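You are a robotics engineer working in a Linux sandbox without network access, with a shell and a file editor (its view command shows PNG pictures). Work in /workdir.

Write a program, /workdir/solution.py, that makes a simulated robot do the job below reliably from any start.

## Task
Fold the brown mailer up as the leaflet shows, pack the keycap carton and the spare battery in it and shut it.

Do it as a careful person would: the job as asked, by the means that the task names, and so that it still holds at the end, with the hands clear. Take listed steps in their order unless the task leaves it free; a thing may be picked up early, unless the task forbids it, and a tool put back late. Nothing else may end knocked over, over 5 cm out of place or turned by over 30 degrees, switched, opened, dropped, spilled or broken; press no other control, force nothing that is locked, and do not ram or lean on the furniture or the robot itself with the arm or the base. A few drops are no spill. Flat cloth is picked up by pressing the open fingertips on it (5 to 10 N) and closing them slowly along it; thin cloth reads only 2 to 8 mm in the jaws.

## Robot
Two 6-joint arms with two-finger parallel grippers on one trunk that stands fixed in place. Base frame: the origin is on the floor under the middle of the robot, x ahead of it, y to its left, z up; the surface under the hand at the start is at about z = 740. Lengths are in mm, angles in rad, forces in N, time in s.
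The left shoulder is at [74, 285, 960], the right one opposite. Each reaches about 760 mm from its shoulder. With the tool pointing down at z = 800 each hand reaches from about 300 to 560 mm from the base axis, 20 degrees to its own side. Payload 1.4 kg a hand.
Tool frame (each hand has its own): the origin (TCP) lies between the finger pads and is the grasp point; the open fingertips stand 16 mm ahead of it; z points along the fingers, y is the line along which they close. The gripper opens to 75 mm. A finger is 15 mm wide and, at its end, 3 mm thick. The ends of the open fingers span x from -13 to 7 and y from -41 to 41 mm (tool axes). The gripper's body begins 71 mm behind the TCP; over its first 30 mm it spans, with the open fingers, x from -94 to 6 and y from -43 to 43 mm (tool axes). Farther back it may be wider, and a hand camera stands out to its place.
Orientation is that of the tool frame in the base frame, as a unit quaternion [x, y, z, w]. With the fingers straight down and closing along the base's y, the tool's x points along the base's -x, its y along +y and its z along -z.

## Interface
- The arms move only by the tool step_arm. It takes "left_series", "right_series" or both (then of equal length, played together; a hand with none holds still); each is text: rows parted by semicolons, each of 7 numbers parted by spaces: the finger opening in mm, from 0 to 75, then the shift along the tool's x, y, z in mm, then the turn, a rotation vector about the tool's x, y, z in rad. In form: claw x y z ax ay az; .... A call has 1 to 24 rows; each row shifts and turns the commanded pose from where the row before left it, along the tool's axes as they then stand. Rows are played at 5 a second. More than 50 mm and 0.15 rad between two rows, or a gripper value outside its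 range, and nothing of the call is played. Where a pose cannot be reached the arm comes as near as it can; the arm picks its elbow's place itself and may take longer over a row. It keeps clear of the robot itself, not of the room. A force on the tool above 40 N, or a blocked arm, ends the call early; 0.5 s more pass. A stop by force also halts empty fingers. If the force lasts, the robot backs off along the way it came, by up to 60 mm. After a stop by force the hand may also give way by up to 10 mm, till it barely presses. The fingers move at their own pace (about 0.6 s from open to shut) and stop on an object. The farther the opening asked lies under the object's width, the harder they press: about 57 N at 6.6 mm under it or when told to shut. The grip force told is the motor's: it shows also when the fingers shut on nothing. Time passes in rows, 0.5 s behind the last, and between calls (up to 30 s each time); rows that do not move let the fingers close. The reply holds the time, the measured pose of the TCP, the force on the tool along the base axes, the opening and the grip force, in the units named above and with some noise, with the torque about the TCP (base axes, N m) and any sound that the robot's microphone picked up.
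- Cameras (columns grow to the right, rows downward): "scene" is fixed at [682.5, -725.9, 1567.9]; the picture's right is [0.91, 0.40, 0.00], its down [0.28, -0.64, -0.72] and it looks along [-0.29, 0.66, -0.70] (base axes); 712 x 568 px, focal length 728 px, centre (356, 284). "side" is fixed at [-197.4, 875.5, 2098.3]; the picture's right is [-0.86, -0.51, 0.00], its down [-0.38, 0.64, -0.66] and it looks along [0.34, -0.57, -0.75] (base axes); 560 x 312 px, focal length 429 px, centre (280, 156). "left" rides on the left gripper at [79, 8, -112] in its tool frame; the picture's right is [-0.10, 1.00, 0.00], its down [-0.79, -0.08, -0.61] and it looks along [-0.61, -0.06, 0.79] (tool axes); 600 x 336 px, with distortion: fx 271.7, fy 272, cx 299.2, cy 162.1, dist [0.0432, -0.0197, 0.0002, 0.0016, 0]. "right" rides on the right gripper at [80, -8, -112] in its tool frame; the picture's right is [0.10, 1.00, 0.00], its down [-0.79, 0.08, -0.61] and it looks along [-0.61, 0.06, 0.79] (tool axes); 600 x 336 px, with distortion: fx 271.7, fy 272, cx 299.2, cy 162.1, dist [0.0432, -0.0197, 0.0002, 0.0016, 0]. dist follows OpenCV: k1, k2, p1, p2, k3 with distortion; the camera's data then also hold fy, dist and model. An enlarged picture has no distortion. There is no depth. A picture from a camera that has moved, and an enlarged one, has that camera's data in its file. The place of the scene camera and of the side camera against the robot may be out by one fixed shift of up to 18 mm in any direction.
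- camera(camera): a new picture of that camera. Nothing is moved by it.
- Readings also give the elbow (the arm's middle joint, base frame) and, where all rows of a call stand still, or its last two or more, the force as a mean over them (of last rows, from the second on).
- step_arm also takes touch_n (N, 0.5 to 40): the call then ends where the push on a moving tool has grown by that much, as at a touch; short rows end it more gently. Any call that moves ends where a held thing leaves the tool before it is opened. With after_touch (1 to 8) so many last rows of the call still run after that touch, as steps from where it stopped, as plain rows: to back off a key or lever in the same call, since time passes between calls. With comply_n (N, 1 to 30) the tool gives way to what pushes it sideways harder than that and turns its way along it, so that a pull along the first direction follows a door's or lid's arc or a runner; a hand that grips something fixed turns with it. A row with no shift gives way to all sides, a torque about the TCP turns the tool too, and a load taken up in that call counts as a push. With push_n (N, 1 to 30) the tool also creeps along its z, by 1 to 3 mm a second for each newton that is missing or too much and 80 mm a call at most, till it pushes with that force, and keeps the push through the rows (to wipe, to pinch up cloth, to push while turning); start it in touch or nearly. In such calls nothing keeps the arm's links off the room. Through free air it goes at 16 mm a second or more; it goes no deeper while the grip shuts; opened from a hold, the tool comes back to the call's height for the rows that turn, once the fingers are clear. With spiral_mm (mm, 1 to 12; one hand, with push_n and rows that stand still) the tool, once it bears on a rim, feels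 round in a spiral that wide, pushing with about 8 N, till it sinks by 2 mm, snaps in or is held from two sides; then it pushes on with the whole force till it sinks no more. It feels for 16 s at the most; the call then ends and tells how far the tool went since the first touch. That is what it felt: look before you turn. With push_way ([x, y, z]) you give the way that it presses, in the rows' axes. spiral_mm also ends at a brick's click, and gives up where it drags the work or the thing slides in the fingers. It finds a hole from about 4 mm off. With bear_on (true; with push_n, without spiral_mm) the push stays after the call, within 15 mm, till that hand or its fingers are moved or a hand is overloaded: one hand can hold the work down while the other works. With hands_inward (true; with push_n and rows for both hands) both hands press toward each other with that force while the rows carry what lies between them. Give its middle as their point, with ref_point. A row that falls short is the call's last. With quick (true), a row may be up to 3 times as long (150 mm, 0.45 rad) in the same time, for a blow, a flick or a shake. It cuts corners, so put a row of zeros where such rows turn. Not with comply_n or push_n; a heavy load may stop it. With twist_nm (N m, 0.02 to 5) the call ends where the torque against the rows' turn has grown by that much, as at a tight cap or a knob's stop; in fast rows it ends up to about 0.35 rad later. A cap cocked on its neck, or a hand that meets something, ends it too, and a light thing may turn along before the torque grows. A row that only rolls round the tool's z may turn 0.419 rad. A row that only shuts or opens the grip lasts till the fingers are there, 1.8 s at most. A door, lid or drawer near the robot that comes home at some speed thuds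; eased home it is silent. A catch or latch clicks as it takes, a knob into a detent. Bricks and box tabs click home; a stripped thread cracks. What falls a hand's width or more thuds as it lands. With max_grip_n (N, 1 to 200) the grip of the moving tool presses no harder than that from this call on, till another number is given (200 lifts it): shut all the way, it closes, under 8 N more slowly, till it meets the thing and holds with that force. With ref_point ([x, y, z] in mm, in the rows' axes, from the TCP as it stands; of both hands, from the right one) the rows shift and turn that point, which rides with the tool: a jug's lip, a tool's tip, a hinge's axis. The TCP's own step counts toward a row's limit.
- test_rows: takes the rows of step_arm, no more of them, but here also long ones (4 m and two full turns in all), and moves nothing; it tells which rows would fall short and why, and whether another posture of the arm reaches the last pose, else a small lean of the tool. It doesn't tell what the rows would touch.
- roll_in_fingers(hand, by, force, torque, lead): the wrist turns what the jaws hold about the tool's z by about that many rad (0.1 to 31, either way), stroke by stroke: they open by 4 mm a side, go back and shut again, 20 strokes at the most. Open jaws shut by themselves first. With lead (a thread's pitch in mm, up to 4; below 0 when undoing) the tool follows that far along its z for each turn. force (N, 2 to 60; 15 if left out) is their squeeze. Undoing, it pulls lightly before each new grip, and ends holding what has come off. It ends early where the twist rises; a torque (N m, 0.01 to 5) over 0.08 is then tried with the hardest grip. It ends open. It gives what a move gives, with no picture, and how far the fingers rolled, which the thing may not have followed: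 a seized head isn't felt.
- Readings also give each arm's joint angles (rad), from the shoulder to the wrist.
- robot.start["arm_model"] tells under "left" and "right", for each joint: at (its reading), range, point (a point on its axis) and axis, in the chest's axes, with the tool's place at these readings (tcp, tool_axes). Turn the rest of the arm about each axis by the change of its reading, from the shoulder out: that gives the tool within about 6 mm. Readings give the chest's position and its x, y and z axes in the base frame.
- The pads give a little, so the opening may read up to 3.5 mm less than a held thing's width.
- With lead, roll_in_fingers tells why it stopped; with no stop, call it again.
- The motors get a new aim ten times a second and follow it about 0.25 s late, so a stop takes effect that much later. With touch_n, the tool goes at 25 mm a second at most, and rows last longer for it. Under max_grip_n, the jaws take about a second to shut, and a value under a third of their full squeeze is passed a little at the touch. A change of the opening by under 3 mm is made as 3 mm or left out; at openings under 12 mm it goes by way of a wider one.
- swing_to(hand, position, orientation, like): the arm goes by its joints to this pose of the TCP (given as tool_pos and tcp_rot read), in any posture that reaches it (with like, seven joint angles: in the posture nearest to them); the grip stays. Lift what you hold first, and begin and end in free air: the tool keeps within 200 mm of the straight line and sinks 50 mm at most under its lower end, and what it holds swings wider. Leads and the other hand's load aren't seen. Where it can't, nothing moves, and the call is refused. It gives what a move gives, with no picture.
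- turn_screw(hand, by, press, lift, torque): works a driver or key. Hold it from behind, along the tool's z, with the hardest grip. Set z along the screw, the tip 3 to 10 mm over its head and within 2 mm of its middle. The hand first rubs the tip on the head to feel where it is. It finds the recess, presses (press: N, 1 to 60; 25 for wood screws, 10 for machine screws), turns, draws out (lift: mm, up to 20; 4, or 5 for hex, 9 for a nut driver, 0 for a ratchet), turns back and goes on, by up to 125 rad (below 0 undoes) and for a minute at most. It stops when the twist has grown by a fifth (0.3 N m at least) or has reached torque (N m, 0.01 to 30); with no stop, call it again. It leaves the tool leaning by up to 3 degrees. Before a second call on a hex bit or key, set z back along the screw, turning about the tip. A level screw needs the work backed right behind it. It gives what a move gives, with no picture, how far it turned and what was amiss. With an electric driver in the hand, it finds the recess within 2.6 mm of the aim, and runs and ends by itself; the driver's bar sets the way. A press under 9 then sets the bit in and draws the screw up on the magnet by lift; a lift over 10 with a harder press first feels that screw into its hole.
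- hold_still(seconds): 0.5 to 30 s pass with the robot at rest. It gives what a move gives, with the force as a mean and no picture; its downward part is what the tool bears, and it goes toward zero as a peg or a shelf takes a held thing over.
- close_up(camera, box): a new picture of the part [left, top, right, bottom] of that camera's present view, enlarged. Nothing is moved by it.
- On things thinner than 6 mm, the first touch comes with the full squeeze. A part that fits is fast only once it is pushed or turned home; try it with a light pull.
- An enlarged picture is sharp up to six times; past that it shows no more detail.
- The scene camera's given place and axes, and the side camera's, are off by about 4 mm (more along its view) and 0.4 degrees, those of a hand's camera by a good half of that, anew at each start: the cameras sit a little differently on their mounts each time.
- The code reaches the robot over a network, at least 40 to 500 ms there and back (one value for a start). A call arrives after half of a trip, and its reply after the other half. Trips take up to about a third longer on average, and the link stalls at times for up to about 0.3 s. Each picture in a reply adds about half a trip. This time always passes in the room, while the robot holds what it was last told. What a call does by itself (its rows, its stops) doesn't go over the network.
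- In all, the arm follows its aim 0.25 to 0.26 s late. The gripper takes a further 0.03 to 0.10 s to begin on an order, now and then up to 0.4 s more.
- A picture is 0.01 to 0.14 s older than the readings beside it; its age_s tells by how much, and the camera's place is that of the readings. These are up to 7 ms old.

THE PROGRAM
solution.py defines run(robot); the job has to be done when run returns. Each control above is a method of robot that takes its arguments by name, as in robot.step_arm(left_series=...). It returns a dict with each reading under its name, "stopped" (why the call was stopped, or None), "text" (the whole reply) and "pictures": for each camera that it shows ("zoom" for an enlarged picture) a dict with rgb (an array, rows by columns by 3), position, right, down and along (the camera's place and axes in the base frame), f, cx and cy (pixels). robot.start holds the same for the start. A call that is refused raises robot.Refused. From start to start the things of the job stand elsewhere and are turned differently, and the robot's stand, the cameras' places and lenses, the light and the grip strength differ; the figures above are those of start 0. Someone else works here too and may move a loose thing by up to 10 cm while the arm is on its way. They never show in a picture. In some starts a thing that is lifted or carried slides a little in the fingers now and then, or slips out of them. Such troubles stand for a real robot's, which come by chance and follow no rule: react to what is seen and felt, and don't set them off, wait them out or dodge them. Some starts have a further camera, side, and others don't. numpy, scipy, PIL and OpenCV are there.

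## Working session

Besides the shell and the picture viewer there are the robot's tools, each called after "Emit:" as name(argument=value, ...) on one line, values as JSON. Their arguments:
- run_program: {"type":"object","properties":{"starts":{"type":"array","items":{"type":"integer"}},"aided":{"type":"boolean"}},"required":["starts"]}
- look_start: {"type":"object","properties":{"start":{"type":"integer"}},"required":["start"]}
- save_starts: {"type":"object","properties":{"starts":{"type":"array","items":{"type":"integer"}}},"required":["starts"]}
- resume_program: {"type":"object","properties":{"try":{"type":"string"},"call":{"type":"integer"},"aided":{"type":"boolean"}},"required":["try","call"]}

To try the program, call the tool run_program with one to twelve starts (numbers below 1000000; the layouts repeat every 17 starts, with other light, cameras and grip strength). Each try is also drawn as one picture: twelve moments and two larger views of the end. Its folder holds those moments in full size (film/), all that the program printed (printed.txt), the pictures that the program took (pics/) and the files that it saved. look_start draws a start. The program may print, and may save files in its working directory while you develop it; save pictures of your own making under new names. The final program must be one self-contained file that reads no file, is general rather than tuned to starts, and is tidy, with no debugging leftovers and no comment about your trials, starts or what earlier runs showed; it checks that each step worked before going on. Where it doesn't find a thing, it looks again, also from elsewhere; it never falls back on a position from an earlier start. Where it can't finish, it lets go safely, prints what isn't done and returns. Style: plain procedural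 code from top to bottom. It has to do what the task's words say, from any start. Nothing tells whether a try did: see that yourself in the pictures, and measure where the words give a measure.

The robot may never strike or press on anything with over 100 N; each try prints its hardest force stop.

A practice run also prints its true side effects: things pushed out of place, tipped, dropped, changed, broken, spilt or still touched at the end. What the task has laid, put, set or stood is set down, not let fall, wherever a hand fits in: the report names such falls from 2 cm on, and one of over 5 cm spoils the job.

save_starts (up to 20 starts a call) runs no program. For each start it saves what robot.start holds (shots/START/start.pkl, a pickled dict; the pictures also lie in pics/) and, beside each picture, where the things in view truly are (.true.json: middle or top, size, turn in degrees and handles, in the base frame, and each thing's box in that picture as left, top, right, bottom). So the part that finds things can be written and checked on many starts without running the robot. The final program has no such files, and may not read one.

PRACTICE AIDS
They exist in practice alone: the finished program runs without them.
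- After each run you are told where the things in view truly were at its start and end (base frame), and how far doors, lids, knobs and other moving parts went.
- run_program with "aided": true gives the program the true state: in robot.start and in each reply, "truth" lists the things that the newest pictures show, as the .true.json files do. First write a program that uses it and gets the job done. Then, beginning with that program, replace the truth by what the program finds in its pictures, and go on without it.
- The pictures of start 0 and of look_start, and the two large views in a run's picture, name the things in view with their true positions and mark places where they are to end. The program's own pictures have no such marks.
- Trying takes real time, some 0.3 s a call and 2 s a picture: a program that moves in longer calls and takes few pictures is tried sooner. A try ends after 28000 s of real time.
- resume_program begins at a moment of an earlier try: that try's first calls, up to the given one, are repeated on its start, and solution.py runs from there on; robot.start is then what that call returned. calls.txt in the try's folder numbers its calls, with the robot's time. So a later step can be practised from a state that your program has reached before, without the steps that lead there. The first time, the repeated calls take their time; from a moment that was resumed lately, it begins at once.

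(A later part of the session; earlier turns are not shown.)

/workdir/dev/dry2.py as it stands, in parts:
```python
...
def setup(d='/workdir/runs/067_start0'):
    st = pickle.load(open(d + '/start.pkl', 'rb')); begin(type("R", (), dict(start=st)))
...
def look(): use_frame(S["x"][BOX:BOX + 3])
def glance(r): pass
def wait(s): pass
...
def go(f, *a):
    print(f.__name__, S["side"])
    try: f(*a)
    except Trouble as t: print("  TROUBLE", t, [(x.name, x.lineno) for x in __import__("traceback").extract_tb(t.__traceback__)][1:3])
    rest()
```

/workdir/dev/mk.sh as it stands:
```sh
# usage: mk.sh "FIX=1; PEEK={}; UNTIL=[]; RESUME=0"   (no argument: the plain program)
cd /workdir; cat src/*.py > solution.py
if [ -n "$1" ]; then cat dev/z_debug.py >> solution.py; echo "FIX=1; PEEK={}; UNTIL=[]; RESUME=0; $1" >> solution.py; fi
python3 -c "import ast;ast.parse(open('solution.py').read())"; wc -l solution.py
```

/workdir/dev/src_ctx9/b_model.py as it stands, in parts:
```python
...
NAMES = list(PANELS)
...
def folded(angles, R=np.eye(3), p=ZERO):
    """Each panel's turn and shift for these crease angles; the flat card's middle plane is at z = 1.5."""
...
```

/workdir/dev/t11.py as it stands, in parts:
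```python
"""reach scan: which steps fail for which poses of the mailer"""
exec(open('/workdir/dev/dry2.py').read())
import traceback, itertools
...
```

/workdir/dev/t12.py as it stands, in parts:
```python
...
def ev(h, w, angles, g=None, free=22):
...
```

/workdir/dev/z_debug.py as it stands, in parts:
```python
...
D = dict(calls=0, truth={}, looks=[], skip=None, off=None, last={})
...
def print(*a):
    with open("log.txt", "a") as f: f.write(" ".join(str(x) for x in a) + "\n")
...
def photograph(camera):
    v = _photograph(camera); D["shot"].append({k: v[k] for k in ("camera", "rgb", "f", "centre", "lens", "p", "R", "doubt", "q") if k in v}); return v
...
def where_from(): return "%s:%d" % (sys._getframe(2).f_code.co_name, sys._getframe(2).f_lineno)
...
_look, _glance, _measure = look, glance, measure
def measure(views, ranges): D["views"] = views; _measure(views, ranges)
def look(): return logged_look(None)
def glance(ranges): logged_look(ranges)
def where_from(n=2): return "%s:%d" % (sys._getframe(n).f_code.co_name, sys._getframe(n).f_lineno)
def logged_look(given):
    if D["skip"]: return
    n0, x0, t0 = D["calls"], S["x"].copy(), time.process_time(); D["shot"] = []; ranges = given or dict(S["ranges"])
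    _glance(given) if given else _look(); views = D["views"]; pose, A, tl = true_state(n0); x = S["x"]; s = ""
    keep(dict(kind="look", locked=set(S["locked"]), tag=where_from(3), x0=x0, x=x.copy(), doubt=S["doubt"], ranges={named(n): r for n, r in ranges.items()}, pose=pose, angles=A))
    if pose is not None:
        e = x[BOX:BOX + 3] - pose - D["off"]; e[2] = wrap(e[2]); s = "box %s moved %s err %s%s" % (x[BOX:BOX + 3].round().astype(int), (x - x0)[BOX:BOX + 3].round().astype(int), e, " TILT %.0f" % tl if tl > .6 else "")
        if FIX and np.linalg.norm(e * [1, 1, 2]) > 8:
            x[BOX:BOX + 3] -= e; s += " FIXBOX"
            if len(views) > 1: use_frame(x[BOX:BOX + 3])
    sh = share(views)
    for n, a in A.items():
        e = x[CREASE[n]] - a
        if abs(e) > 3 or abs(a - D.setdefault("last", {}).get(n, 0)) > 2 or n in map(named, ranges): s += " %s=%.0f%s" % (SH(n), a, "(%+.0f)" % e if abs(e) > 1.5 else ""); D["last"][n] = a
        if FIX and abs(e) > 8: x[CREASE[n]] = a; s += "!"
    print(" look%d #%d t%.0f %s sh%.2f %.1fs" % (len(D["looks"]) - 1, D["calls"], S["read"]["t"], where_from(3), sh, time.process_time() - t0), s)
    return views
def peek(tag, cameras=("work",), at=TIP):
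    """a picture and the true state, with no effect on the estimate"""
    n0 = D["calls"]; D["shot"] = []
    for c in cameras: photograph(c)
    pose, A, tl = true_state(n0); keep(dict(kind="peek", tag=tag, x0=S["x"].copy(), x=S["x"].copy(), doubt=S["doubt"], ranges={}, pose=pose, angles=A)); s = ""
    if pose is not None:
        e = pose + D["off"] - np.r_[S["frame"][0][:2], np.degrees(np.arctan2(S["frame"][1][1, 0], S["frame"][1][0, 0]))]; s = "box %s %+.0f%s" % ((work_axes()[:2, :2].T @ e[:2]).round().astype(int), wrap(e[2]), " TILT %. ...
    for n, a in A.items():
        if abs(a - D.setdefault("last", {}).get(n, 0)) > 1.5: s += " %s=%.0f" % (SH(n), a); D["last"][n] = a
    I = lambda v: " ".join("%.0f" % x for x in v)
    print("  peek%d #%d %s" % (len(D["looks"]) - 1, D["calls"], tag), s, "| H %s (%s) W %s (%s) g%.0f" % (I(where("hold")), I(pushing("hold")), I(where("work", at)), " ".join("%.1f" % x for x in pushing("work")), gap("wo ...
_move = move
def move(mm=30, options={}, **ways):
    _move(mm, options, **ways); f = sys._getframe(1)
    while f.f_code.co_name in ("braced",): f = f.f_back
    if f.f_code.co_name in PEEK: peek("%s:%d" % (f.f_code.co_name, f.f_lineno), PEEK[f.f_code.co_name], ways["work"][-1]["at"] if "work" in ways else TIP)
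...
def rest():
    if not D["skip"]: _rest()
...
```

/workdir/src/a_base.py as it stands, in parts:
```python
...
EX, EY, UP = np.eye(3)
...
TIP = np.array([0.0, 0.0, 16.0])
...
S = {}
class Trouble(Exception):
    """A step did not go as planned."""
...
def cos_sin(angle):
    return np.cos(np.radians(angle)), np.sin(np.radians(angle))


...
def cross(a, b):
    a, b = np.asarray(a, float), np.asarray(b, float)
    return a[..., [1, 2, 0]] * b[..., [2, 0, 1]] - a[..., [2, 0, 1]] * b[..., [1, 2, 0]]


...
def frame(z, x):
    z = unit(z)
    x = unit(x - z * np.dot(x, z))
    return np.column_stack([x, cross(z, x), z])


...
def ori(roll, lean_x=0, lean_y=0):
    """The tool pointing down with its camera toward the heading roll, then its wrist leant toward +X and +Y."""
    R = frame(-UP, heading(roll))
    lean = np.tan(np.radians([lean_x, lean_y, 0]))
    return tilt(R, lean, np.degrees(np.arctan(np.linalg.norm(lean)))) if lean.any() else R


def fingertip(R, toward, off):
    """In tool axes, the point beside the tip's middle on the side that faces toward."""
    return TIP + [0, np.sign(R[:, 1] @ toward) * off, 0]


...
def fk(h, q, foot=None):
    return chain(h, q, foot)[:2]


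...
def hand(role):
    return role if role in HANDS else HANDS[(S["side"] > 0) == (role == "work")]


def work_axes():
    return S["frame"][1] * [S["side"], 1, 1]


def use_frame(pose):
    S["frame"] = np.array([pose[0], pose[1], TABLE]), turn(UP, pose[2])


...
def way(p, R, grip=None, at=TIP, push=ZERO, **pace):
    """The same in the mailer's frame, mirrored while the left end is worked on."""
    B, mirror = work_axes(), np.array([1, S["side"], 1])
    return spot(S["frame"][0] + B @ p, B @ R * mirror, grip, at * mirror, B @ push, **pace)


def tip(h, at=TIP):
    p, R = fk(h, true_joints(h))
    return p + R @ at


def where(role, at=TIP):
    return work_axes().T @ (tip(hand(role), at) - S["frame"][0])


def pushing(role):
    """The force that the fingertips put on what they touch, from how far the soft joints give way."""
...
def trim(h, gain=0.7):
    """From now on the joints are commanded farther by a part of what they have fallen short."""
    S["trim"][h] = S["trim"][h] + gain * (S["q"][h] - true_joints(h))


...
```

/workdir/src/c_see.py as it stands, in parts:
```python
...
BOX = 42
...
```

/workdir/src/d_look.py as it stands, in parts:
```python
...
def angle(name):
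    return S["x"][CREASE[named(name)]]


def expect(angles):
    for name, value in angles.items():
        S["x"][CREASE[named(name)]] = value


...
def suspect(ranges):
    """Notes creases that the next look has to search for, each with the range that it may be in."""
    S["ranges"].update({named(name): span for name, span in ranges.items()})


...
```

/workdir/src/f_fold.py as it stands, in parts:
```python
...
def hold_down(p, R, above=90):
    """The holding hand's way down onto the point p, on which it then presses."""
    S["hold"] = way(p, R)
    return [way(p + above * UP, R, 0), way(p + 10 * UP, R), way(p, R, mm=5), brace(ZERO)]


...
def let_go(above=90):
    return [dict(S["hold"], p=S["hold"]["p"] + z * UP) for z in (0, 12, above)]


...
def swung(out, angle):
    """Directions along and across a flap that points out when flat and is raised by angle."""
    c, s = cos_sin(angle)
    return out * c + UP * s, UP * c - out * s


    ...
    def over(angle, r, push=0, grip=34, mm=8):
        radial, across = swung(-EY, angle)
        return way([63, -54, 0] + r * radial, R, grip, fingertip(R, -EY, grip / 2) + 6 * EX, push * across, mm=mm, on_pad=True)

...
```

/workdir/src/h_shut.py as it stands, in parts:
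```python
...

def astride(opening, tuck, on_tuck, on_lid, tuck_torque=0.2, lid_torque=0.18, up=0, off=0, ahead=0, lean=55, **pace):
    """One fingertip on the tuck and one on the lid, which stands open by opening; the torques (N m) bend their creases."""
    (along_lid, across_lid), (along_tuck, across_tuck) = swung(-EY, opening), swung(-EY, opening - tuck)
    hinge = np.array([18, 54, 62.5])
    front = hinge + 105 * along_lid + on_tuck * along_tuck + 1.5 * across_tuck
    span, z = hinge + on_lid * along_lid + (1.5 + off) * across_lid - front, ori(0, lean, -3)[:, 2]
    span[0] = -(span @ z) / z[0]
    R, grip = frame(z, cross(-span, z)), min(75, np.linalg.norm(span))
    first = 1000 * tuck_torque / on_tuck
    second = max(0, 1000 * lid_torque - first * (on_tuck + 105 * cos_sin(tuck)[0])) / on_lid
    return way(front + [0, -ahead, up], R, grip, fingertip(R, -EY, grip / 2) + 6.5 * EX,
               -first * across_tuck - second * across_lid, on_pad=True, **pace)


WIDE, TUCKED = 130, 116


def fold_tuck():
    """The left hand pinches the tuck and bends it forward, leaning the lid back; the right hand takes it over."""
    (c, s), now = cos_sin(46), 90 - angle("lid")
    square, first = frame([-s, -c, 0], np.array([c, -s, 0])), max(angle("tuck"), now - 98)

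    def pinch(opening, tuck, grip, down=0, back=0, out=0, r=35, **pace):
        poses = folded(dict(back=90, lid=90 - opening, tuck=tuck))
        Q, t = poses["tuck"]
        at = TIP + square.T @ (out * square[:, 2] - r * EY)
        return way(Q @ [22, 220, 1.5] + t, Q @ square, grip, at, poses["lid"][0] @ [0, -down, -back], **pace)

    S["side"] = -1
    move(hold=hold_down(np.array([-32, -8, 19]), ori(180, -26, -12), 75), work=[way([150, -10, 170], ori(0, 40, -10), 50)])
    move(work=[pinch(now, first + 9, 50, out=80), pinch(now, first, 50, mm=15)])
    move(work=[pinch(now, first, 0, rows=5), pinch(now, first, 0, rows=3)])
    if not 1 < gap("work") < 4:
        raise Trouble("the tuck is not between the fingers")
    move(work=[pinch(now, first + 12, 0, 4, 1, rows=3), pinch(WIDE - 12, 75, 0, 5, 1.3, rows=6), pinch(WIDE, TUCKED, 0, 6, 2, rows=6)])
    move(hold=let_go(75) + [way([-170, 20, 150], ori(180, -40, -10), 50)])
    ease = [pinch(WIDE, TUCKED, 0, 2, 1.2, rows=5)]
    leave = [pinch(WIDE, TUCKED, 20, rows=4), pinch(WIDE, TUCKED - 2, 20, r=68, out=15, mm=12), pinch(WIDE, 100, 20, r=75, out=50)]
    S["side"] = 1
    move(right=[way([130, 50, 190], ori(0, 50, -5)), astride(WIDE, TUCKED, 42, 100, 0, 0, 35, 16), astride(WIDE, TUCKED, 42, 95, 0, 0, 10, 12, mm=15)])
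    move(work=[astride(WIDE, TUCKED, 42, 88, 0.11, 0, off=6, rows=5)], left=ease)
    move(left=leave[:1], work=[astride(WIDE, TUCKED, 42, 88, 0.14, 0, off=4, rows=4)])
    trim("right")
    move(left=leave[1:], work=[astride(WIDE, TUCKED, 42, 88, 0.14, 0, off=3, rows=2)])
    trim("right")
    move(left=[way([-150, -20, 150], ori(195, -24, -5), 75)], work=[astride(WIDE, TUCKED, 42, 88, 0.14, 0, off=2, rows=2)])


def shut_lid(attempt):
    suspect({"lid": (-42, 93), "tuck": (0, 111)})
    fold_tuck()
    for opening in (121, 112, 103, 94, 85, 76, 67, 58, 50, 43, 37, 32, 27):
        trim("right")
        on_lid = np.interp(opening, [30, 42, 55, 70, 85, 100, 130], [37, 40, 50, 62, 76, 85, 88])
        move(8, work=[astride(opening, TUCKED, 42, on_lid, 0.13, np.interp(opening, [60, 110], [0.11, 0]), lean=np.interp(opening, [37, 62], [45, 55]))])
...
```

```bash
cd /workdir && python3 - <<'E'
p='src/h_shut.py'; s=open(p).read()
a=s.index('def astride(')
s=s[:a]+'''WIDE, TUCKED = 130, 116
# As the lid comes down: how far it stands open, how far from their creases the fingers touch the tuck and the lid,
# the hand's lean, and its push toward the back.
CLOSING = np.array([(23, 27, 65, 45, 1.3), (31, 30, 65, 45, 1.3), (45, 35, 65, 50, 0.6), (60, 39, 65, 55, 0),
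                    (85, 40, 76, 55, 0), (110, 41, 86, 55, -0.3), (WIDE, 42, 88, 55, -0.8)])


def astride(opening, down=3, up=0, off=0, tuck=TUCKED, **pace):
    """One fingertip of the right hand on the tuck and the other one on the lid, which stands open by opening."""
    on_tuck, on_lid, lean, push = [np.interp(opening, CLOSING[:, 0], column) for column in CLOSING.T[1:]]
    (along_lid, across_lid), (along_tuck, across_tuck) = swung(-EY, opening), swung(-EY, opening - tuck)
    front = 105 * along_lid + on_tuck * along_tuck + 1.5 * across_tuck
    span = on_lid * along_lid + off * across_lid - front
    z = ori(0, lean, min(-3, -np.degrees(np.arctan2(span[2], span[1]))))[:, 2]
    span[0] = -(span @ z) / z[0]
    R, grip = frame(z, cross(-span, z)), min(75, np.linalg.norm(span))
    return way(front + [24, 53, 62.5 + up], R, grip, fingertip(R, -EY, grip / 2) + 6.5 * EX, down * np.array([0, push / 3, -1]), on_pad=True, **pace)


def fold_tuck():
    """The left hand pinches the tuck and bends it forward, leaning the lid back; the right hand takes it over."""
    (c, s), now = cos_sin(46), 90 - angle("lid")
    square, first = frame([-s, -c, 0], np.array([c, -s, 0])), max(angle("tuck"), now - 98)

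    def pinch(opening, tuck, grip, down=0, back=0, out=0, r=38, **pace):
        poses = folded(dict(back=90, lid=90 - opening, tuck=tuck))
        Q, t = poses["tuck"]
        at = TIP + square.T @ (out * square[:, 2] - r * EY)
        return way(Q @ [14, 220, 1.5] + t, Q @ square, grip, at, poses["lid"][0] @ [0, -down, -back], **pace)

    S["side"] = -1
    move(hold=hold_down(np.array([-32, -8, 19]), ori(180, -26, -12), 75), work=[way([150, -10, 170], ori(0, 40, -10), 50)])
    move(work=[pinch(now, first + 9, 50, out=80), pinch(now, first, 50, mm=15)])
    move(work=[pinch(now, first, 0, rows=5), pinch(now, first, 0, rows=3)])
    if not 1 < gap("work") < 4:
        raise Trouble("the tuck is not between the fingers")
    move(work=[pinch(now, first + 12, 0, 4, 1, rows=3), pinch(WIDE - 12, 75, 0, 5, 1.3, rows=6), pinch(WIDE, TUCKED, 0, 6, 2, rows=6)])
    expect({"lid": 90 - WIDE, "tuck": TUCKED})
    move(hold=let_go(75) + [way([-170, 20, 150], ori(180, -40, -10), 50)])
    ease = [pinch(WIDE, TUCKED, 0, 2, 1.2, rows=5)]
    leave = [pinch(WIDE, TUCKED, 16, rows=4), pinch(WIDE, TUCKED - 2, 16, r=70, out=15, mm=12), pinch(WIDE, 100, 16, r=77, out=50)]
    S["side"] = 1
    move(work=[way([130, 50, 190], ori(0, 50, -5)), astride(WIDE, 0, 35, 25), astride(WIDE, 0, 10, 18, mm=15)])
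    move(work=[astride(WIDE, 2.5, off=7, rows=5)], hold=ease)
    move(work=[astride(WIDE, off=5, rows=4)], hold=leave[:1])
    trim("right")
    move(work=[astride(WIDE, off=4, rows=2)], hold=leave[1:])
    move(hold=[way([-150, -20, 150], ori(195, -24, -5), 75)])


def shut_lid(attempt):
    suspect({"lid": (-42, 93), "tuck": (0, 111)})
    fold_tuck()
    for opening in (121, 110, 100, 90, 80, 71, 63, 56, 49, 42, 36, 30, 24):
        trim("right")
        move(8, work=[astride(opening)])
        expect({"lid": 90 - opening})
        glance({"lid": (69 - opening, 99 - opening), "tuck": (84, 141)}, "left")
        use_frame(S["x"][BOX:BOX + 3])
    R = work_axes().T @ astride(24)["R"]

    def on_lid(opening, push, **pace):
        along, across = swung(-EY, opening)
        return way([24, 53, 62.5] + 65 * along + 1.5 * across, R, 75, fingertip(R, EY, 37.5) + 6.5 * EX, -push * across, on_pad=True, **pace)

    for stage in ((22, 3), (15, 3), (8, 3), (0, 4)):
        trim("right")
        move(6, work=[on_lid(*stage)])
    move(work=[on_lid(0, 10)])
    wait(10)
    S["trim"]["right"] = np.zeros(6)
    move(work=[on_lid(0, 0), on_lid(50, 0, mm=10)])
    expect({"lid": 90, "tuck": 90, "left wing": 90, "right wing": 90})


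'''
open(p,'w').write(s)
p='src/d_look.py'; s=open(p).read()
s=s.replace('''def glance(ranges):
    """Measures creases with the working hand's camera alone."""
    measure([photograph("work")],''','''def glance(ranges, camera="work"):
    """Measures creases with one hand's camera alone."""
    measure([photograph(camera)],''')
open(p,'w').write(s)
p='dev/z_debug.py'; s=open(p).read()
s=s.replace('def glance(ranges): logged_look(ranges)','def glance(ranges, camera="work"): logged_look(ranges, camera)').replace('def logged_look(given):','def logged_look(given, camera=None):').replace('_glance(given) if given','_glance(given, camera) if given')
s=s.replace('''% (len(D["looks"]) - 1, D["calls"], S["read"]["t"], where_from(3), sh, time.process_time() - t0), s)''','''% (len(D["looks"]) - 1, D["calls"], S["read"]["t"], where_from(3), sh, time.process_time() - t0), s, state_text(D.get("at", TIP)) if given else "")''')
a=s.index('    I = lambda v'); b=s.index('_move = move')
s=s[:a]+'''    print("  peek%d #%d %s" % (len(D["looks"]) - 1, D["calls"], tag), s, state_text(at))
def state_text(at):
    I = lambda v: " ".join("%.0f" % x for x in v); h = hand("work")
    return "| H %s (%s) W %s (%s) g%.0f lag %s" % (I(where("hold")), I(pushing("hold")), I(where("work", at)), " ".join("%.1f" % x for x in pushing("work")), gap("work"), I(work_axes().T @ (tip(h, at) - (lambda p, R: p + R @ at)(*fk(h, S["q"][h])))))
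'''+s[b:]
s=s.replace('''    _move(mm, options, **ways); f = sys._getframe(1)''','''    _move(mm, options, **ways); f = sys._getframe(1); D["at"] = ways["work"][-1]["at"] if "work" in ways else D.get("at", TIP)''')
open(p,'w').write(s)
p='dev/dry2.py'; s=open(p).read()
s=s.replace("def glance(r): pass","def glance(r, c=0): pass")
open(p,'w').write(s)
E
cat > dev/t14.py <<'E'
exec(open('/workdir/dev/dry2.py').read())
gap = lambda h: 2
for pose in ([378,0,-90],[365,0,-90],[392,15,-86],[390,-15,-95]):
    setup(); at(pose); expect({n:90 for n in NAMES[1:]}); expect({"lid":-22,"tuck":0}); S["side"]=1; rest(); print(pose); go(shut_lid,0)
E
python3 dev/t14.py
```

```text
[378, 0, -90]
shut_lid 1
  fold_tuck:1452 rows 8 l:tuck 0@2
  fold_tuck:1455 rows 15 gap5@10 CMD22@12 l:leftwing 1@14
  fold_tuck:1457 rows 14 gap2@4 CMD1@4
  fold_tuck:1461 rows 13 r:lid -0@12
  fold_tuck:1462 rows 5 r:lid -1@2 r:tuck -1@4 l:tuck -0@0
  fold_tuck:1463 rows 4 r:tuck -1@0 r:lid -1@2 l:tuck 1@0
  fold_tuck:1465 rows 7 r:lid -1@2 r:tuck -0@0
  shut_lid:1474 rows 2 r:tuck -0@1
  shut_lid:1474 rows 3 r:tuck -0@0
  shut_lid:1474 rows 2 r:tuck -1@0 r:lid 3@0
  shut_lid:1474 rows 2 r:lid -1@0 r:tuck -1@0
  shut_lid:1474 rows 2 r:tuck -1@1 r:lid -1@0
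  shut_lid:1474 rows 2 r:lid -1@1 r:tuck -1@1
  shut_lid:1474 rows 2 r:lid -1@1 r:rightwing 0@1 r:tuck 5@1
  shut_lid:1474 rows 2 r:lid -0@0 r:rightwing 4@1
  shut_lid:1474 rows 2 r:lid -1@1
  shut_lid:1474 rows 2 r:lid -0@1
  shut_lid:1474 rows 1 r:lid 1@0
  shut_lid:1474 rows 1 r:lid 1@0
  shut_lid:1474 rows 1 r:lid 2@0
  shut_lid:1486 rows 2 r:lid 1@1
  shut_lid:1486 rows 2 r:lid -0@1
  shut_lid:1486 rows 2 r:lid -1@0
  shut_lid:1487 rows 2 r:lid -1@0
  shut_lid:1490 rows 9 r:lid -1@0
[365, 0, -90]
shut_lid 1
  fold_tuck:1452 rows 8 l:tuck 0@2
  fold_tuck:1455 rows 15 gap4@8 CMD22@12 l:leftwing 1@14
  fold_tuck:1457 rows 14 gap2@4 CMD1@4
  fold_tuck:1461 rows 13 r:lid -0@12
  fold_tuck:1462 rows 5 r:lid -1@2 r:tuck -1@4 l:tuck -0@0
  fold_tuck:1463 rows 4 r:tuck -1@0 r:lid -1@2 l:tuck 1@0
  fold_tuck:1465 rows 7 r:lid -1@2 r:tuck -0@0
  shut_lid:1474 rows 2 r:tuck -0@1
  shut_lid:1474 rows 3 r:tuck -0@0
  shut_lid:1474 rows 2 r:tuck -1@0 r:lid 3@0
  shut_lid:1474 rows 2 r:lid -1@0 r:tuck -1@0
  shut_lid:1474 rows 2 r:tuck -1@1 r:lid -1@0
  shut_lid:1474 rows 2 r:lid -1@1 r:tuck -1@1
  shut_lid:1474 rows 2 r:lid -1@1 r:rightwing 0@1 r:tuck 5@1
  shut_lid:1474 rows 2 r:lid -0@0 r:rightwing 4@1
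  shut_lid:1474 rows 2 r:lid -1@1
  shut_lid:1474 rows 2 r:lid -0@1
  shut_lid:1474 rows 1 r:lid 1@0
  shut_lid:1474 rows 1 r:lid 1@0
  shut_lid:1474 rows 1 r:lid 2@0
  shut_lid:1486 rows 2 r:lid 1@1
  shut_lid:1486 rows 2 r:lid -0@1
  shut_lid:1486 rows 2 r:lid -1@0
  shut_lid:1487 rows 2 r:lid -1@0
  shut_lid:1490 rows 9 r:lid -1@0
[392, 15, -86]
shut_lid 1
  fold_tuck:1452 rows 8 l:tuck 0@2
  fold_tuck:1455 rows 15 gap6@14 l:leftwing 1@14
  fold_tuck:1457 rows 14 gap2@4 CMD1@4
  fold_tuck:1461 rows 13 r:lid -0@12
  fold_tuck:1462 rows 5 r:lid -1@2 r:tuck -1@4 l:tuck -0@0
  fold_tuck:1463 rows 4 r:tuck -1@0 r:lid -1@2 l:tuck 1@0
  fold_tuck:1465 rows 7 r:lid -1@2 r:tuck -0@0
  shut_lid:1474 rows 2 r:tuck -0@1
  shut_lid:1474 rows 3 r:tuck -0@0
  shut_lid:1474 rows 2 r:tuck -1@0 r:lid 3@0
  shut_lid:1474 rows 2 r:lid -1@0 r:tuck -1@0
  shut_lid:1474 rows 2 r:tuck -1@1 r:lid -1@0
  shut_lid:1474 rows 2 r:lid -1@1 r:tuck -1@1
  shut_lid:1474 rows 2 r:lid -1@1 r:rightwing 0@1 r:tuck 5@1
  shut_lid:1474 rows 2 r:lid -0@0 r:rightwing 4@1
  shut_lid:1474 rows 2 r:lid -1@1
  shut_lid:1474 rows 2 r:lid -0@1
  shut_lid:1474 rows 1 r:lid 1@0
  shut_lid:1474 rows 1 r:lid 1@0
  shut_lid:1474 rows 1 r:lid 2@0
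  shut_lid:1486 rows 2 r:lid 1@1
  shut_lid:1486 rows 2 r:lid -0@1
  shut_lid:1486 rows 2 r:lid -1@0
  shut_lid:1487 rows 2 r:lid -1@0
  shut_lid:1490 rows 9 r:lid -1@0
[390, -15, -95]
shut_lid 1
  fold_tuck:1451 rows 12 l-lim0.10(j3)
  fold_tuck:1452 rows 8 l-lim0.10(j3) l:tuck 0@2
  fold_tuck:1455 rows 15 gap3@8 CMD19@12 l:leftwing 1@14
  fold_tuck:1457 rows 14 gap2@4 CMD2@4
  fold_tuck:1461 rows 13 r:lid -0@12
  fold_tuck:1462 rows 5 r:lid -1@2 r:tuck -1@4 l:tuck -0@0
  fold_tuck:1463 rows 4 r:tuck -1@0 r:lid -1@2 l:tuck 1@0
  fold_tuck:1465 rows 7 r:lid -1@2 r:tuck -0@0
  shut_lid:1474 rows 2 r:tuck -0@1
  shut_lid:1474 rows 3 r:tuck -0@0
  shut_lid:1474 rows 2 r:tuck -1@0 r:lid 3@0
  shut_lid:1474 rows 2 r:lid -1@0 r:tuck -1@0
  shut_lid:1474 rows 2 r:tuck -1@1 r:lid -1@0
  shut_lid:1474 rows 2 r:lid -1@1 r:tuck -1@1
  shut_lid:1474 rows 2 r:lid -1@1 r:rightwing 0@1 r:tuck 5@1
  shut_lid:1474 rows 2 r:lid -0@0 r:rightwing 4@1
  shut_lid:1474 rows 2 r:lid -1@1
  shut_lid:1474 rows 2 r:lid -0@1
  shut_lid:1474 rows 1 r:lid 1@0
  shut_lid:1474 rows 1 r:lid 1@0
  shut_lid:1474 rows 1 r:lid 2@0
  shut_lid:1486 rows 2 r:lid 1@1
  shut_lid:1486 rows 2 r:lid -0@1
  shut_lid:1486 rows 2 r:lid -1@0
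  shut_lid:1487 rows 2 r:lid -1@0
  shut_lid:1490 rows 9 r:lid -1@0
```

```bash
cd /workdir && python3 - <<'E'
p='src/h_shut.py'; s=open(p).read()
s=s.replace('''# the hand's lean, and its push toward the back.
CLOSING = np.array([(23, 27, 65, 45, 1.3), (31, 30, 65, 45, 1.3), (45, 35, 65, 50, 0.6), (60, 39, 65, 55, 0),
                    (85, 40, 76, 55, 0), (110, 41, 86, 55, -0.3), (WIDE, 42, 88, 55, -0.8)])''',
'''# how far the fingertip stands off the lid, the hand's lean, and its push toward the back.
CLOSING = np.array([(23, 27, 65, 0, 45, 1.3), (31, 30, 65, 0, 45, 1.3), (45, 35, 65, 0, 50, 0.6), (60, 39, 65, 0, 55, 0),
                    (85, 40, 76, 0, 55, 0), (100, 41, 84, 0, 55, -0.2), (WIDE, 42, 88, 9, 55, -0.8)])''')
s=s.replace("on_tuck, on_lid, lean, push = [","on_tuck, on_lid, clear, lean, push = [").replace("+ off * across_lid - front","+ (clear + off) * across_lid - front")
s=s.replace('''move(hold=hold_down(np.array([-32, -8, 19]), ori(180, -26, -12), 75), work=[way([150, -10, 170], ori(0, 40, -10), 50)])''','''move(hold=[way([-170, 20, 150], ori(180, -40, -10), 50)], work=[way([150, -10, 170], ori(0, 40, -10), 50)])''')
s=s.replace('''    move(hold=let_go(75) + [way([-170, 20, 150], ori(180, -40, -10), 50)])
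''','')
s=s.replace("astride(WIDE, 0, 35, 25), astride(WIDE, 0, 10, 18, mm=15)","astride(WIDE, 0, 35, 14), astride(WIDE, 0, 10, 10, mm=15)").replace("astride(WIDE, 2.5, off=7, rows=5)","astride(WIDE, 2.5, off=2, rows=5)").replace("astride(WIDE, off=5, rows=4)","astride(WIDE, off=2, rows=4)").replace("astride(WIDE, off=4, rows=2)","astride(WIDE, rows=2)")
open(p,'w').write(s)
E
python3 dev/t14.py | grep -v "shut_lid:" | head -12;  bash dev/mk.sh 'PEEK=dict(fold_tuck=("left",)); UNTIL=[]; RESUME=76'
```

```text
[378, 0, -90]
shut_lid 1
  fold_tuck:1452 rows 8 l:tuck 0@2
  fold_tuck:1455 rows 15 l:leftwing 1@14
  fold_tuck:1460 rows 13 r:tuck 1@12 r:lid 1@12
  fold_tuck:1461 rows 5 r:lid -0@0 l:tuck -0@0 r:tuck 1@4
  fold_tuck:1462 rows 4 r:lid -0@0 l:tuck 1@0 r:tuck 1@0
  fold_tuck:1464 rows 7 r:tuck -1@2 r:lid -0@2
[365, 0, -90]
shut_lid 1
  fold_tuck:1452 rows 8 l:tuck 0@2
  fold_tuck:1455 rows 15 l:leftwing 1@14
1705 solution.py
```

Emit:
resume_program(try="076_start5", call=426, aided=true)

```text
start 5: the program ran to its end; ended at 915 s after 18 calls; force stops 0; side effects: none; picture: runs/080_start5/film.png
truly, at the start (base frame, mm): brown mailer middle [495.0, 5.0, 741.0], turned 118.0 degrees; keycap carton middle [457.0, -424.0, 748.0], turned -98.0 degrees; brown mailer inside top [491.0, 3.0, 743.0], turned 118.0 degrees; spare battery middle [529.0, 231.0, 749.0], turned -106.0 degrees; brown mailer tuck flap middle [277.0, -111.0, 741.0], turned to -0.0 degrees (shut 90.0, open 0.0); brown mailer lid middle [347.0, -74.0, 741.0], turned to -0.0 degrees (shut 90.0, open 0.0); brown mailer left lid wing middle [394.0, -162.0, 741.0], turned to 0.0 degrees (shut 90.0, open 0.0); brown mailer right lid wing middle [300.0, 14.0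, 741.0], turned to 0.0 degrees (shut 90.0, open 0.0); brown mailer back wall middle [420.0, -35.0, 741.0], turned to -0.0 degrees (shut 90.0, open 0.0); brown mailer left back ear middle [473.0, -130.0, 741.0], turned to 0.0 degrees (shut 90.0, open 0.0); brown mailer right back ear middle [370.0, 62.0, 741.0], turned to 0.0 degrees (shut 90.0, open 0.0); brown mailer left outer wall middle [551.0, -100.0, 741.0], turned to -0.0 degrees (shut 90.0, open 0.0); brown mailer right inner wall middle [407.0, 169.0, 741.0], turned to 0.0 degrees (shut 90.0, open 0.0); brown mailer left wall top middle [567.0, -129.0, 741.0], turned to 0.0 degrees (shut 90.0, open 0.0); pass stamp middle [0.0, 690.0, 889.0], turned 0.0 degrees; brown mailer left inner wall middle [583.0, -159.0, 741.0], turned to 0.0 degrees (shut 90.0, open 0.0)
truly, at the end (base frame, mm): brown mailer middle [411.0, -20.0, 741.0], turned -91.0 degrees; keycap carton middle [414.0, -44.0, 751.0], turned 89.0 degrees; brown mailer inside top [415.0, -20.0, 743.0], turned -91.0 degrees; spare battery middle [415.0, 32.0, 752.0], turned -179.0 degrees; brown mailer left lid wing middle [467.0, 56.0, 860.0], turned to 89.8 degrees (shut 90.0, open 0.0); brown mailer right lid wing middle [464.0, -98.0, 860.0], turned to 89.8 degrees (shut 90.0, open 0.0); brown mailer left wall top middle [413.0, 65.0, 802.0], turned to 93.6 degrees (shut 90.0, open 0.0); brown mailer right wall top middle [410.0, -105.0, 802.0], turned to 92.9 degrees (shut 90.0, open 0.0); brown mailer left outer wall middle [413.0, 68.0, 772.0], turned to 89.6 degrees (shut 90.0, open 0.0); brown mailer left front ear middle [383.0, 66.0, 770.0], turned to 89.5 degrees (shut 90.0, open 0.0); brown mailer left inner wall middle [413.0,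 61.0, 772.0], turned to 85.7 degrees (shut 90.0, open 0.0); brown mailer right front ear middle [380.0, -105.0, 770.0], turned to 89.5 degrees (shut 90.0, open 0.0); brown mailer right outer wall middle [409.0, -109.0, 772.0], turned to 89.6 degrees (shut 90.0, open 0.0); brown mailer right inner wall middle [410.0, -101.0, 772.0], turned to 86.4 degrees (shut 90.0, open 0.0); brown mailer left back ear middle [443.0, 64.0, 770.0], turned to 89.5 degrees (shut 90.0, open 0.0); brown mailer lid middle [486.0, -22.0, 850.0], turned to -24.4 degrees (shut 90.0, open 0.0)
truly, parts that move: brown mailer tuck flap turns from 90 (shut) to 0 (open) degrees: -0 at the start, -0.9 to 96.7 on the way, 39.4 at the end; brown mailer lid turns from 90 (shut) to 0 (open) degrees: -0 at the start, -24.4 to -0 on the way, -24.4 at the end; brown mailer left lid wing turns from 90 (shut) to 0 (open) degrees: 0 at the start, 0 to 89.9 on the way, 89.8 at the end; brown mailer right lid wing turns from 90 (shut) to 0 (open) degrees: 0 at the start, 0 to 89.9 on the way, 89.8 at the end; brown mailer back wall turns from 90 (shut) to 0 (open) degrees: -0 at the start, -0 to 90.6 on the way, 90.6 at the end; brown mailer left back ear turns from 90 (shut) to 0 (open) degrees: 0 at the start, 0 to 89.5 on the way, 89.5 at the end; brown mailer right back ear turns from 90 (shut) to 0 (open) degrees: 0 at the start, 0 to 89.5 on the way, 89.5 at the end; brown mailer left outer wall turns from 90 (shut) to 0 (open) degrees: -0 at the start, -0 to 89.6 on the way, 89.6 at the end
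```

```bash
cd /workdir && cat runs/080_start5/log.txt | cut -c1-230
```

```text
resumed achieve shut the lid L 426 miss 2.4
== achieve shut the lid L #426 t881
  peek0 #428 fold_tuck:1450 box [ 2 -1] +0 Rinner=86 Lwing=90 Rtop=93 Router=90 Lbe=90 Rfe=90 Rbe=90 Linner=86 Ltop=94 Rwing=90 Louter=90 Lfe=90 | H -170 19 148 (-0 -0 0) W 151 -12 169 (-0.5 0.4 -0.3) g50 lag 1 -2 -1
  peek1 #430 fold_tuck:1451 box [ 2 -1] +0 lid=-24 back=90 | H -171 19 148 (-0 -0 -0) W 15 101 161 (0.2 -0.8 -0.1) g50 lag 1 2 3
  peek2 #432 fold_tuck:1452 box [1 1] +0 tuck=10 lid=-19 | H -171 19 147 (-0 -0 0) W 15 94 157 (-0.1 0.4 -0.4) g2 lag 1 -5 -0
   #433 stopped in row 15 (left hand): the arm was blocked; the commanded pose is now the measured one
shut the lid: stopped in row 15 (left hand): the arm was blocked; the commanded pose is now the measured one
   anchored [-3.  1. -6.] [-1. -0.  0.] -> [-0. -0. -6.] [-1.  0.  0.]
 look3 #441 t909 achieve:1554 sh0.68 1.4s box [397 -20 269] moved [ 5 -7  2] err [ 0.2 -0.3 -0.5] Rinner=86(+4) lid=-24(-2) Linner=86(+4) Ltop=94(-4) 
Not finished: could not shut the lid
  peek4 #444 end box [0 0] +1 | H -107 -30 145 (0 0 -0) W 122 -23 139 (-0.0 0.1 1.9) g0 lag -0 -0 -6
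done t909 calls 444 real 37
```

View /workdir/runs/080_start5/film.png

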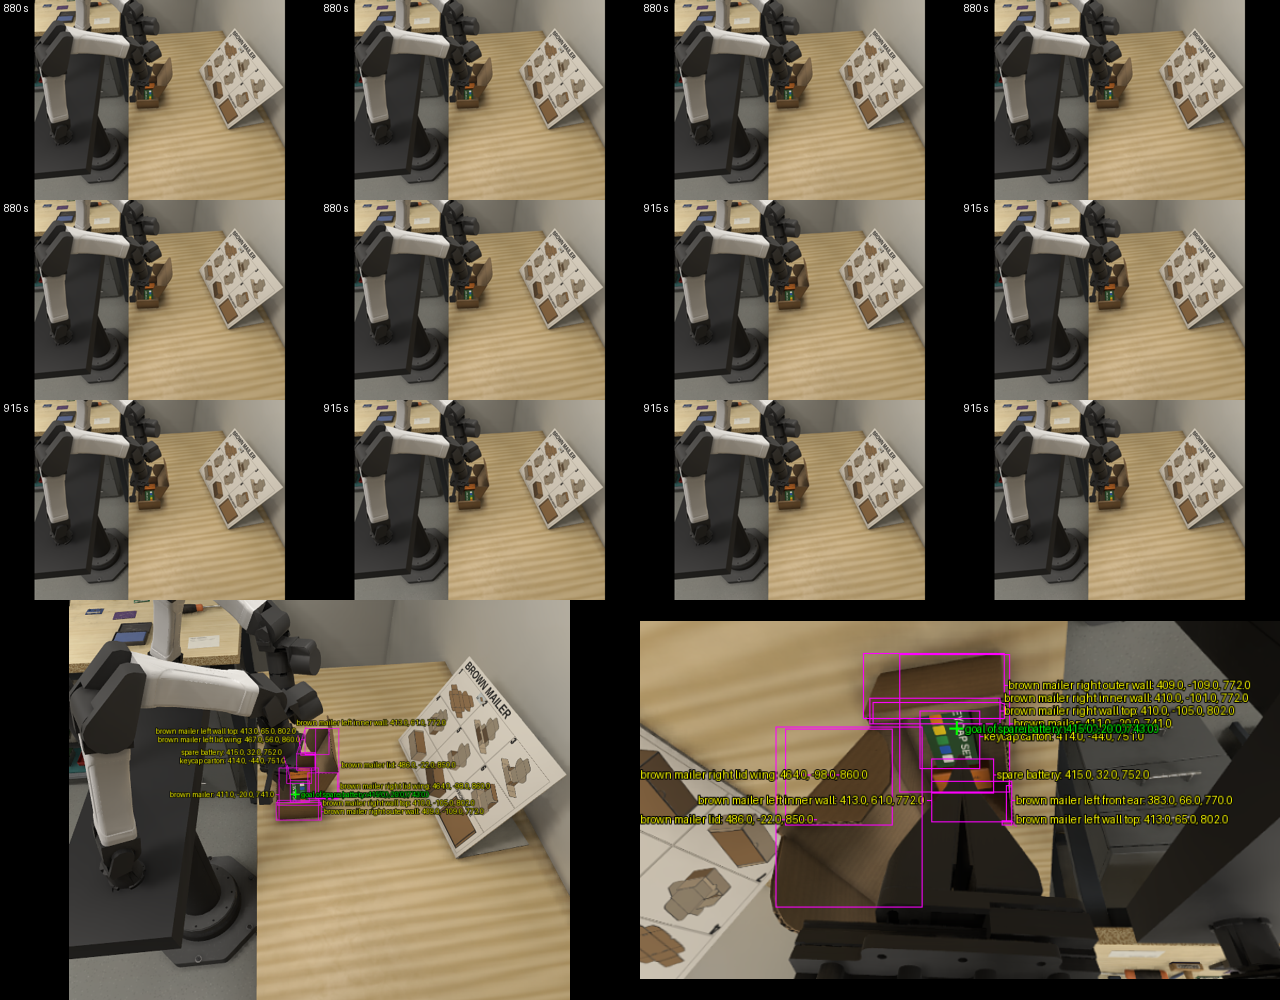

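```bash
cd /workdir && tail -22 runs/080_start5/calls.txt | cut -c1-260; ls runs/080_start5/film | head -20
```

```text
423 879.4 s step_arm
424 879.9 s camera
425 880.5 s camera
426 880.8 s close_up
427 882.9 s step_arm
428 883.6 s camera
429 887.1 s step_arm
430 887.5 s camera
431 890.5 s step_arm
432 891.0 s camera
433 895.6 s step_arm
434 901.6 s step_arm
435 905.3 s step_arm
436 907.0 s step_arm
437 908.1 s swing_to
438 909.3 s swing_to
439 909.7 s camera
440 910.3 s camera
441 911.0 s close_up
442 913.0 s camera
443 913.7 s camera
444 914.3 s close_up
00_880s.png
01_880s.png
02_880s.png
03_880s.png
04_880s.png
05_880s.png
06_915s.png
07_915s.png
08_915s.png
09_915s.png
10_915s.png
11_915s.png
```

```bash
cd /workdir && cat > dev/t15.py <<'E'
exec(open('/workdir/dev/t12.py').read().split('if __name__ == "__main__":\n  S["side"]')[0])
at([378,0,-90]); S["side"]=-1
L=[ev("left",pinch(o,t,0,0,0,0,38,46,x),dict(lid=90-o,tuck=t))["X"] for x in (14,) for o,t in ((114,16),(116,50),(118,75),(124,95),(130,116))]
T=cKDTree(np.vstack(L)); res=[]
for X in (32,45,55):
 for roll in (130,150,165,180,200,220):
  for lx in (-20,-28,-36):
   for ly in (-4,-12,-20):
    g=[];m=9;near={}
    for up in (0,30,70):
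        R=ori(roll,lx,ly); w=way(np.array([-X,-8,19])-R[:,2]*up,R,0); a=ev("right",w,dict(lid=-24,tuck=60)); g.append(T.query(a["X"],distance_upper_bound=80)[0].min()); m=min(m,a["m"]-a["miss"])
        for k,v in a["near"].items(): near[k]=min(v,near.get(k,99))
    if m>.1 and min(near.values(),default=99)>=7: res.append((min(g),X,roll,lx,ly,np.round(g),round(m,2),near))
for r in sorted(res,key=lambda r:-r[0])[:14]: print(r[1:])
E
python3 dev/t15.py; sed -n 1,200p src/g_pack.py
```

```text
(32, 180, -28, -12, array([ 7.,  8., 28.]), np.float64(0.87), {'front': 12})
(32, 165, -28, -12, array([ 8.,  6., 22.]), np.float64(0.82), {'right top': 9, 'right inner': 9})
(32, 200, -28, -12, array([ 4.,  6., 23.]), np.float64(0.92), {'right top': 11, 'right wing': 8, 'right inner': 10})
(45, 200, -20, -12, array([ 2.,  3., 12.]), np.float64(1.0), {'right top': 7, 'right wing': 10, 'tuck': 12, 'right inner': 7})
(32, 150, -20, -4, array([1., 1., 2.]), np.float64(0.67), {'front': 9})
(32, 165, -20, -12, array([1., 1., 3.]), np.float64(0.95), {'front': 12})
(32, 165, -20, -4, array([1., 1., 3.]), np.float64(0.92), {'right wing': 11, 'tuck': 10})
(32, 200, -20, -12, array([1., 2., 4.]), np.float64(1.04), {})
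(32, 220, -20, -20, array([1., 1., 3.]), np.float64(0.9), {'front': 8})
(32, 180, -20, -12, array([1., 1., 5.]), np.float64(1.0), {})
(45, 180, -20, -12, array([ 1.,  3., 18.]), np.float64(0.96), {'right top': 11, 'right inner': 11})
# ---------------------------------------------------------------- packing

PACKER = {"battery": "left", "carton": "right"}
PACKING = {"battery": ori(-90, -10, -22), "carton": ori(0)}


def in_mailer(name):
    """The thing's middle, how far it reaches from there along X and Y, and its yaw, in the mailer's frame."""
    pose = S["x"][BOX:BOX + 3]
    yaw = S[name][2] - pose[2]
    return carry(np.r_[S[name][:2], 0], pose, ZERO)[:2], abs(turn(UP, yaw))[:2, :2] @ ITEMS[name][:2] / 2, yaw


def inside(name):
    return bool(S["locked"]) and (abs(in_mailer(name)[0]) < [85, 54]).all()


def from_above(name):
    """The tool's axes for a grasp across the thing; the battery is taken with a lean that later clears the lid."""
    h, pose, options = PACKER[name], S[name], []
    if inside(name):
        return turn(UP, wrap(in_mailer(name)[2] - 90 * (name == "battery"), 180)) @ way(ZERO, PACKING[name])["R"]
    for end in (heading(pose[2]), -heading(pose[2])):
        R = tilt(frame(-UP, end), end, 22 * (name == "battery"))
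        q, miss = posture(h, spot([*pose[:2], TABLE], R))
        options.append((abs(q[5]) + miss + max(0, 230 - pose[0] - 150 * end[0]) / 30, R))
    return min(options, key=lambda option: option[0])[1]


def look_around(name):
    """Looks for a thing over its hand's half of the table."""
    h, views = PACKER[name], []
    out = 1 if h == "left" else -1
    for x, y, roll in ((330, 260, 90), (330, 380, 90), (300, 300, 180), (420, 260, 0), (330, 200, -60)):
        swing(**{h: spot([x, y * out, TABLE + 200], ori(roll * out), 0)})
        views += [photograph(h), make_view(call("camera", camera="scene")["pictures"]["scene"], "scene")]
        pose = find_item(views, name)
        if pose is not None:
            return pose
    raise Trouble("the %s is nowhere to be seen" % name)


def locate(name):
    """Brings the open hand over the thing and measures where it lies now; gives the tool's axes."""
    h = PACKER[name]
    for _ in range(4):
        R, believed, base = from_above(name), S[name], 3 * inside(name)
        swing(work=spot([*believed[:2], TABLE] + R @ [15, 0, -90], R, 75), hold=way([-210, -20, 145], ori(195, -20, -5)))
        views = [photograph(h)]
        pose, clarity = fit_item(views, name, believed, base)
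        if clarity < 0.45:
            pose = find_item(views, name, base)
        S[name] = look_around(name) if pose is None else pose
        if clarity >= 0.45 and np.linalg.norm(pose[:2] - believed[:2]) < 15 and abs(wrap(pose[2] - believed[2], 180)) < 15:
            return from_above(name)
    raise Trouble("the %s does not show clearly" % name)


def held(name):
    return abs(gap(PACKER[name]) + 1 - ITEMS[name][1]) < 4


def check_held(name):
    if not held(name):
        raise Trouble("the %s is not in the fingers" % name)


def pick_up(name):
    """Gives the height of the fingertips over the thing's underside."""
    h, R = PACKER[name], locate(name)
    z, place = 5 + 6.5 * abs(R[2, 0]), np.r_[S[name][:2], TABLE + 3 * inside(name)]
    opening = ITEMS[name][1] + (11 if inside(name) else 25)
    move(**{h: [spot(place + 75 * UP, R, opening)]})
    floor, place = place[2], place + settle(h, spot(place + 32 * UP, R))
    move(**{h: [spot(place + z * UP, R, mm=8)]})
    if tip(h)[2] > floor + z + 6:
        raise Trouble("a finger came down on the %s" % name)
    move(options=dict(max_grip_n=20), **{h: [spot(place + z * UP, R, 0, rows=7)]})
    check_held(name)
    S["carrying"] = name
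    move(**{h: [spot(place + (z + 12) * UP, R, mm=5)]})
    check_held(name)
    return z


def set_down(name, place, R, lift):
    h = PACKER[name]
    aim = place + settle(h, spot(place + 8 * UP, R))
    move(**{h: [spot(aim - UP, R, mm=4)]})
    check_held(name)
    S["carrying"], S[name] = None, np.r_[place[:2], np.degrees(np.arctan2(R[1, 1], R[0, 1])) + 90]
    move(options=dict(max_grip_n=200), **{h: [spot(aim - UP, R, ITEMS[name][1] + 6, rows=4), spot(aim + 35 * UP, R, mm=10), spot(aim + lift, R)]})


def handle(name, step, done, *arguments):
    """Moves a thing until it is seen to lie as it should; one that got away is looked for and taken again."""
    h, seen = PACKER[name], True
    S["side"] = 1 if h == "right" else -1
    for _ in range(10):
        if seen and done(name, *arguments):
            return
        try:
            if not seen:
                locate(name)
            if not done(name, *arguments):
                step(name, *arguments)
            seen = True
        except Trouble as trouble:
            print("moving the %s: %s" % (name, trouble))
            carried, S["carrying"], seen = S["carrying"], None, False
            if carried and held(name):
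                back_out()
            else:
                S[name][:2] = tip(h)[:2] if carried else S[name][:2]
                lift_off(h)
        swing(work=way([150, -20, 145], ori(-15, 14, -5), 0))
        rest()
        look()
    raise Trouble("could not put the %s in its place" % name)


def out_of_the_way(name, swept):
    return np.linalg.norm(swept[:, :2] - S[name][:2], axis=1).min() > ITEMS[name][0] / 2 + 22


def put_aside(name, swept):
    """Sets a thing down where the blank and the fingers will not come."""
    h, out = PACKER[name], 1 if PACKER[name] == "left" else -1
    places = table_grid(0, 20).reshape(-1, 3)
    clear = np.linalg.norm(places[:, None, :2] - swept[::7, :2], axis=2).min(1)
    lacking = np.maximum(ITEMS[name][0] / 2 + 55 - clear, 0) + np.maximum(80 - margin("support", places), 0)
    place = places[(np.linalg.norm(places[:, :2] - [370, 330 * out], axis=1) + 10 * lacking).argmin()]
    z = pick_up(name)
    S[name] = np.r_[place[:2], 0]
    R = from_above(name)
    swing(**{h: spot(place + (z + 20) * UP, R)})
    set_down(name, place + z * UP, R, 100 * UP)
    locate(name)


def packed(name):
    """The thing lies clear of where the wings and the tuck come down, and the battery leaves room for the carton."""
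    middle, half, _ = in_mailer(name)
    return (middle - half > [-72, -44]).all() and (middle + half < [-24 if name == "battery" else 72, 53]).all()


def pack(name):
    """The battery goes crosswise at the left end, the carton lengthwise beside it."""
    h, R, was_inside = PACKER[name], PACKING[name], inside(name)
    taken = sum(in_mailer("battery")[:2])[0]
    x, last_x, y = (48, 48, 4) if name == "battery" else ((taken + 80) / 2, taken + 49.5, 2)
    z = pick_up(name)
    if not was_inside:
        swing(work=way([190, -10, z + 20], R))
        move(work=[way([175, -10, z + 76], R), way([x, y - 4, z + 76], R)])
    check_held(name)
    seen, clarity = fit_item([photograph(h)], name, tip(h), tip(h)[2] - TABLE - z)
    along = work_axes() @ (EY if name == "battery" else EX)
    slid = along * np.clip((seen[:2] - tip(h)[:2]) @ along[:2], -20, 20) * (clarity > 0.3)
    above, goal = way([x, y, z], R), way([last_x, y, z + 3], R)
    for height in (28, 11):
        settle(h, dict(above, p=above["p"] - slid + height * UP))
    set_down(name, goal["p"] - slid, goal["R"], work_axes() @ [0, -8, 90])
    S[name] = fit_item([photograph(h)], name, goal["p"], 3)[0]
```

```bash
cd /workdir && python3 - <<'E'
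p='src/h_shut.py'; s=open(p).read()
s=s.replace('''move(hold=[way([-170, 20, 150], ori(180, -40, -10), 50)], work=[way([150, -10, 170], ori(0, 40, -10), 50)])''','''move(hold=hold_down(np.array([-32, -8, 19]), ori(180, -28, -12), 75), work=[way([150, -10, 170], ori(0, 40, -10), 50)])''')
a=s.index('    move(work=[pinch(now, first + 12'); b=s.index('    expect({"lid": 90 - WIDE')
s=s[:a]+'''    move(work=[pinch(now + 4, first + 12, 0, 3, 1, rows=3), pinch(WIDE, max(first + 20, 65), 0, 4, 2, rows=6)])
    move(hold=let_go(75) + [way([-170, 20, 150], ori(180, -40, -10), 50)])
    move(work=[pinch(WIDE, TUCKED, 0, 4, 1.8, rows=10)])
'''+s[b:]
s=s.replace("ease = [pinch(WIDE, TUCKED, 0, 2, 1.2, rows=5)]","ease = [pinch(WIDE, TUCKED, 0, 1, 1.2, rows=5)]")
open(p,'w').write(s)
E
python3 dev/t14.py | grep -v "shut_lid:" | head -22;  bash dev/mk.sh 'PEEK=dict(fold_tuck=("left",)); UNTIL=[]; RESUME=76'
```

```text
[378, 0, -90]
shut_lid 1
  fold_tuck:1452 rows 8 l:tuck 0@2
  fold_tuck:1455 rows 9 l:tuck -1@8
  fold_tuck:1456 rows 14 gap12@6 CMD17@4
  fold_tuck:1457 rows 10 l:tuck 0@0 l:leftwing 1@9
  fold_tuck:1462 rows 13 r:tuck 1@12 r:lid 1@12
  fold_tuck:1463 rows 5 r:lid -0@0 l:tuck -0@0 r:tuck 1@4
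  fold_tuck:1464 rows 4 r:lid -0@0 l:tuck 1@0 r:tuck 1@0
  fold_tuck:1466 rows 7 r:tuck -1@2 r:lid -0@2
[365, 0, -90]
shut_lid 1
  fold_tuck:1452 rows 8 l:tuck 0@2
  fold_tuck:1455 rows 9 l:tuck -1@8
  fold_tuck:1456 rows 14 gap12@6 CMD17@4
  fold_tuck:1457 rows 10 l:tuck 0@0 l:leftwing 1@9
  fold_tuck:1462 rows 13 r:tuck 1@12 r:lid 1@12
  fold_tuck:1463 rows 5 r:lid -0@0 l:tuck -0@0 r:tuck 1@4
  fold_tuck:1464 rows 4 r:lid -0@0 l:tuck 1@0 r:tuck 1@0
  fold_tuck:1466 rows 7 r:tuck -1@2 r:lid -0@2
[392, 15, -86]
shut_lid 1
1707 solution.py
```

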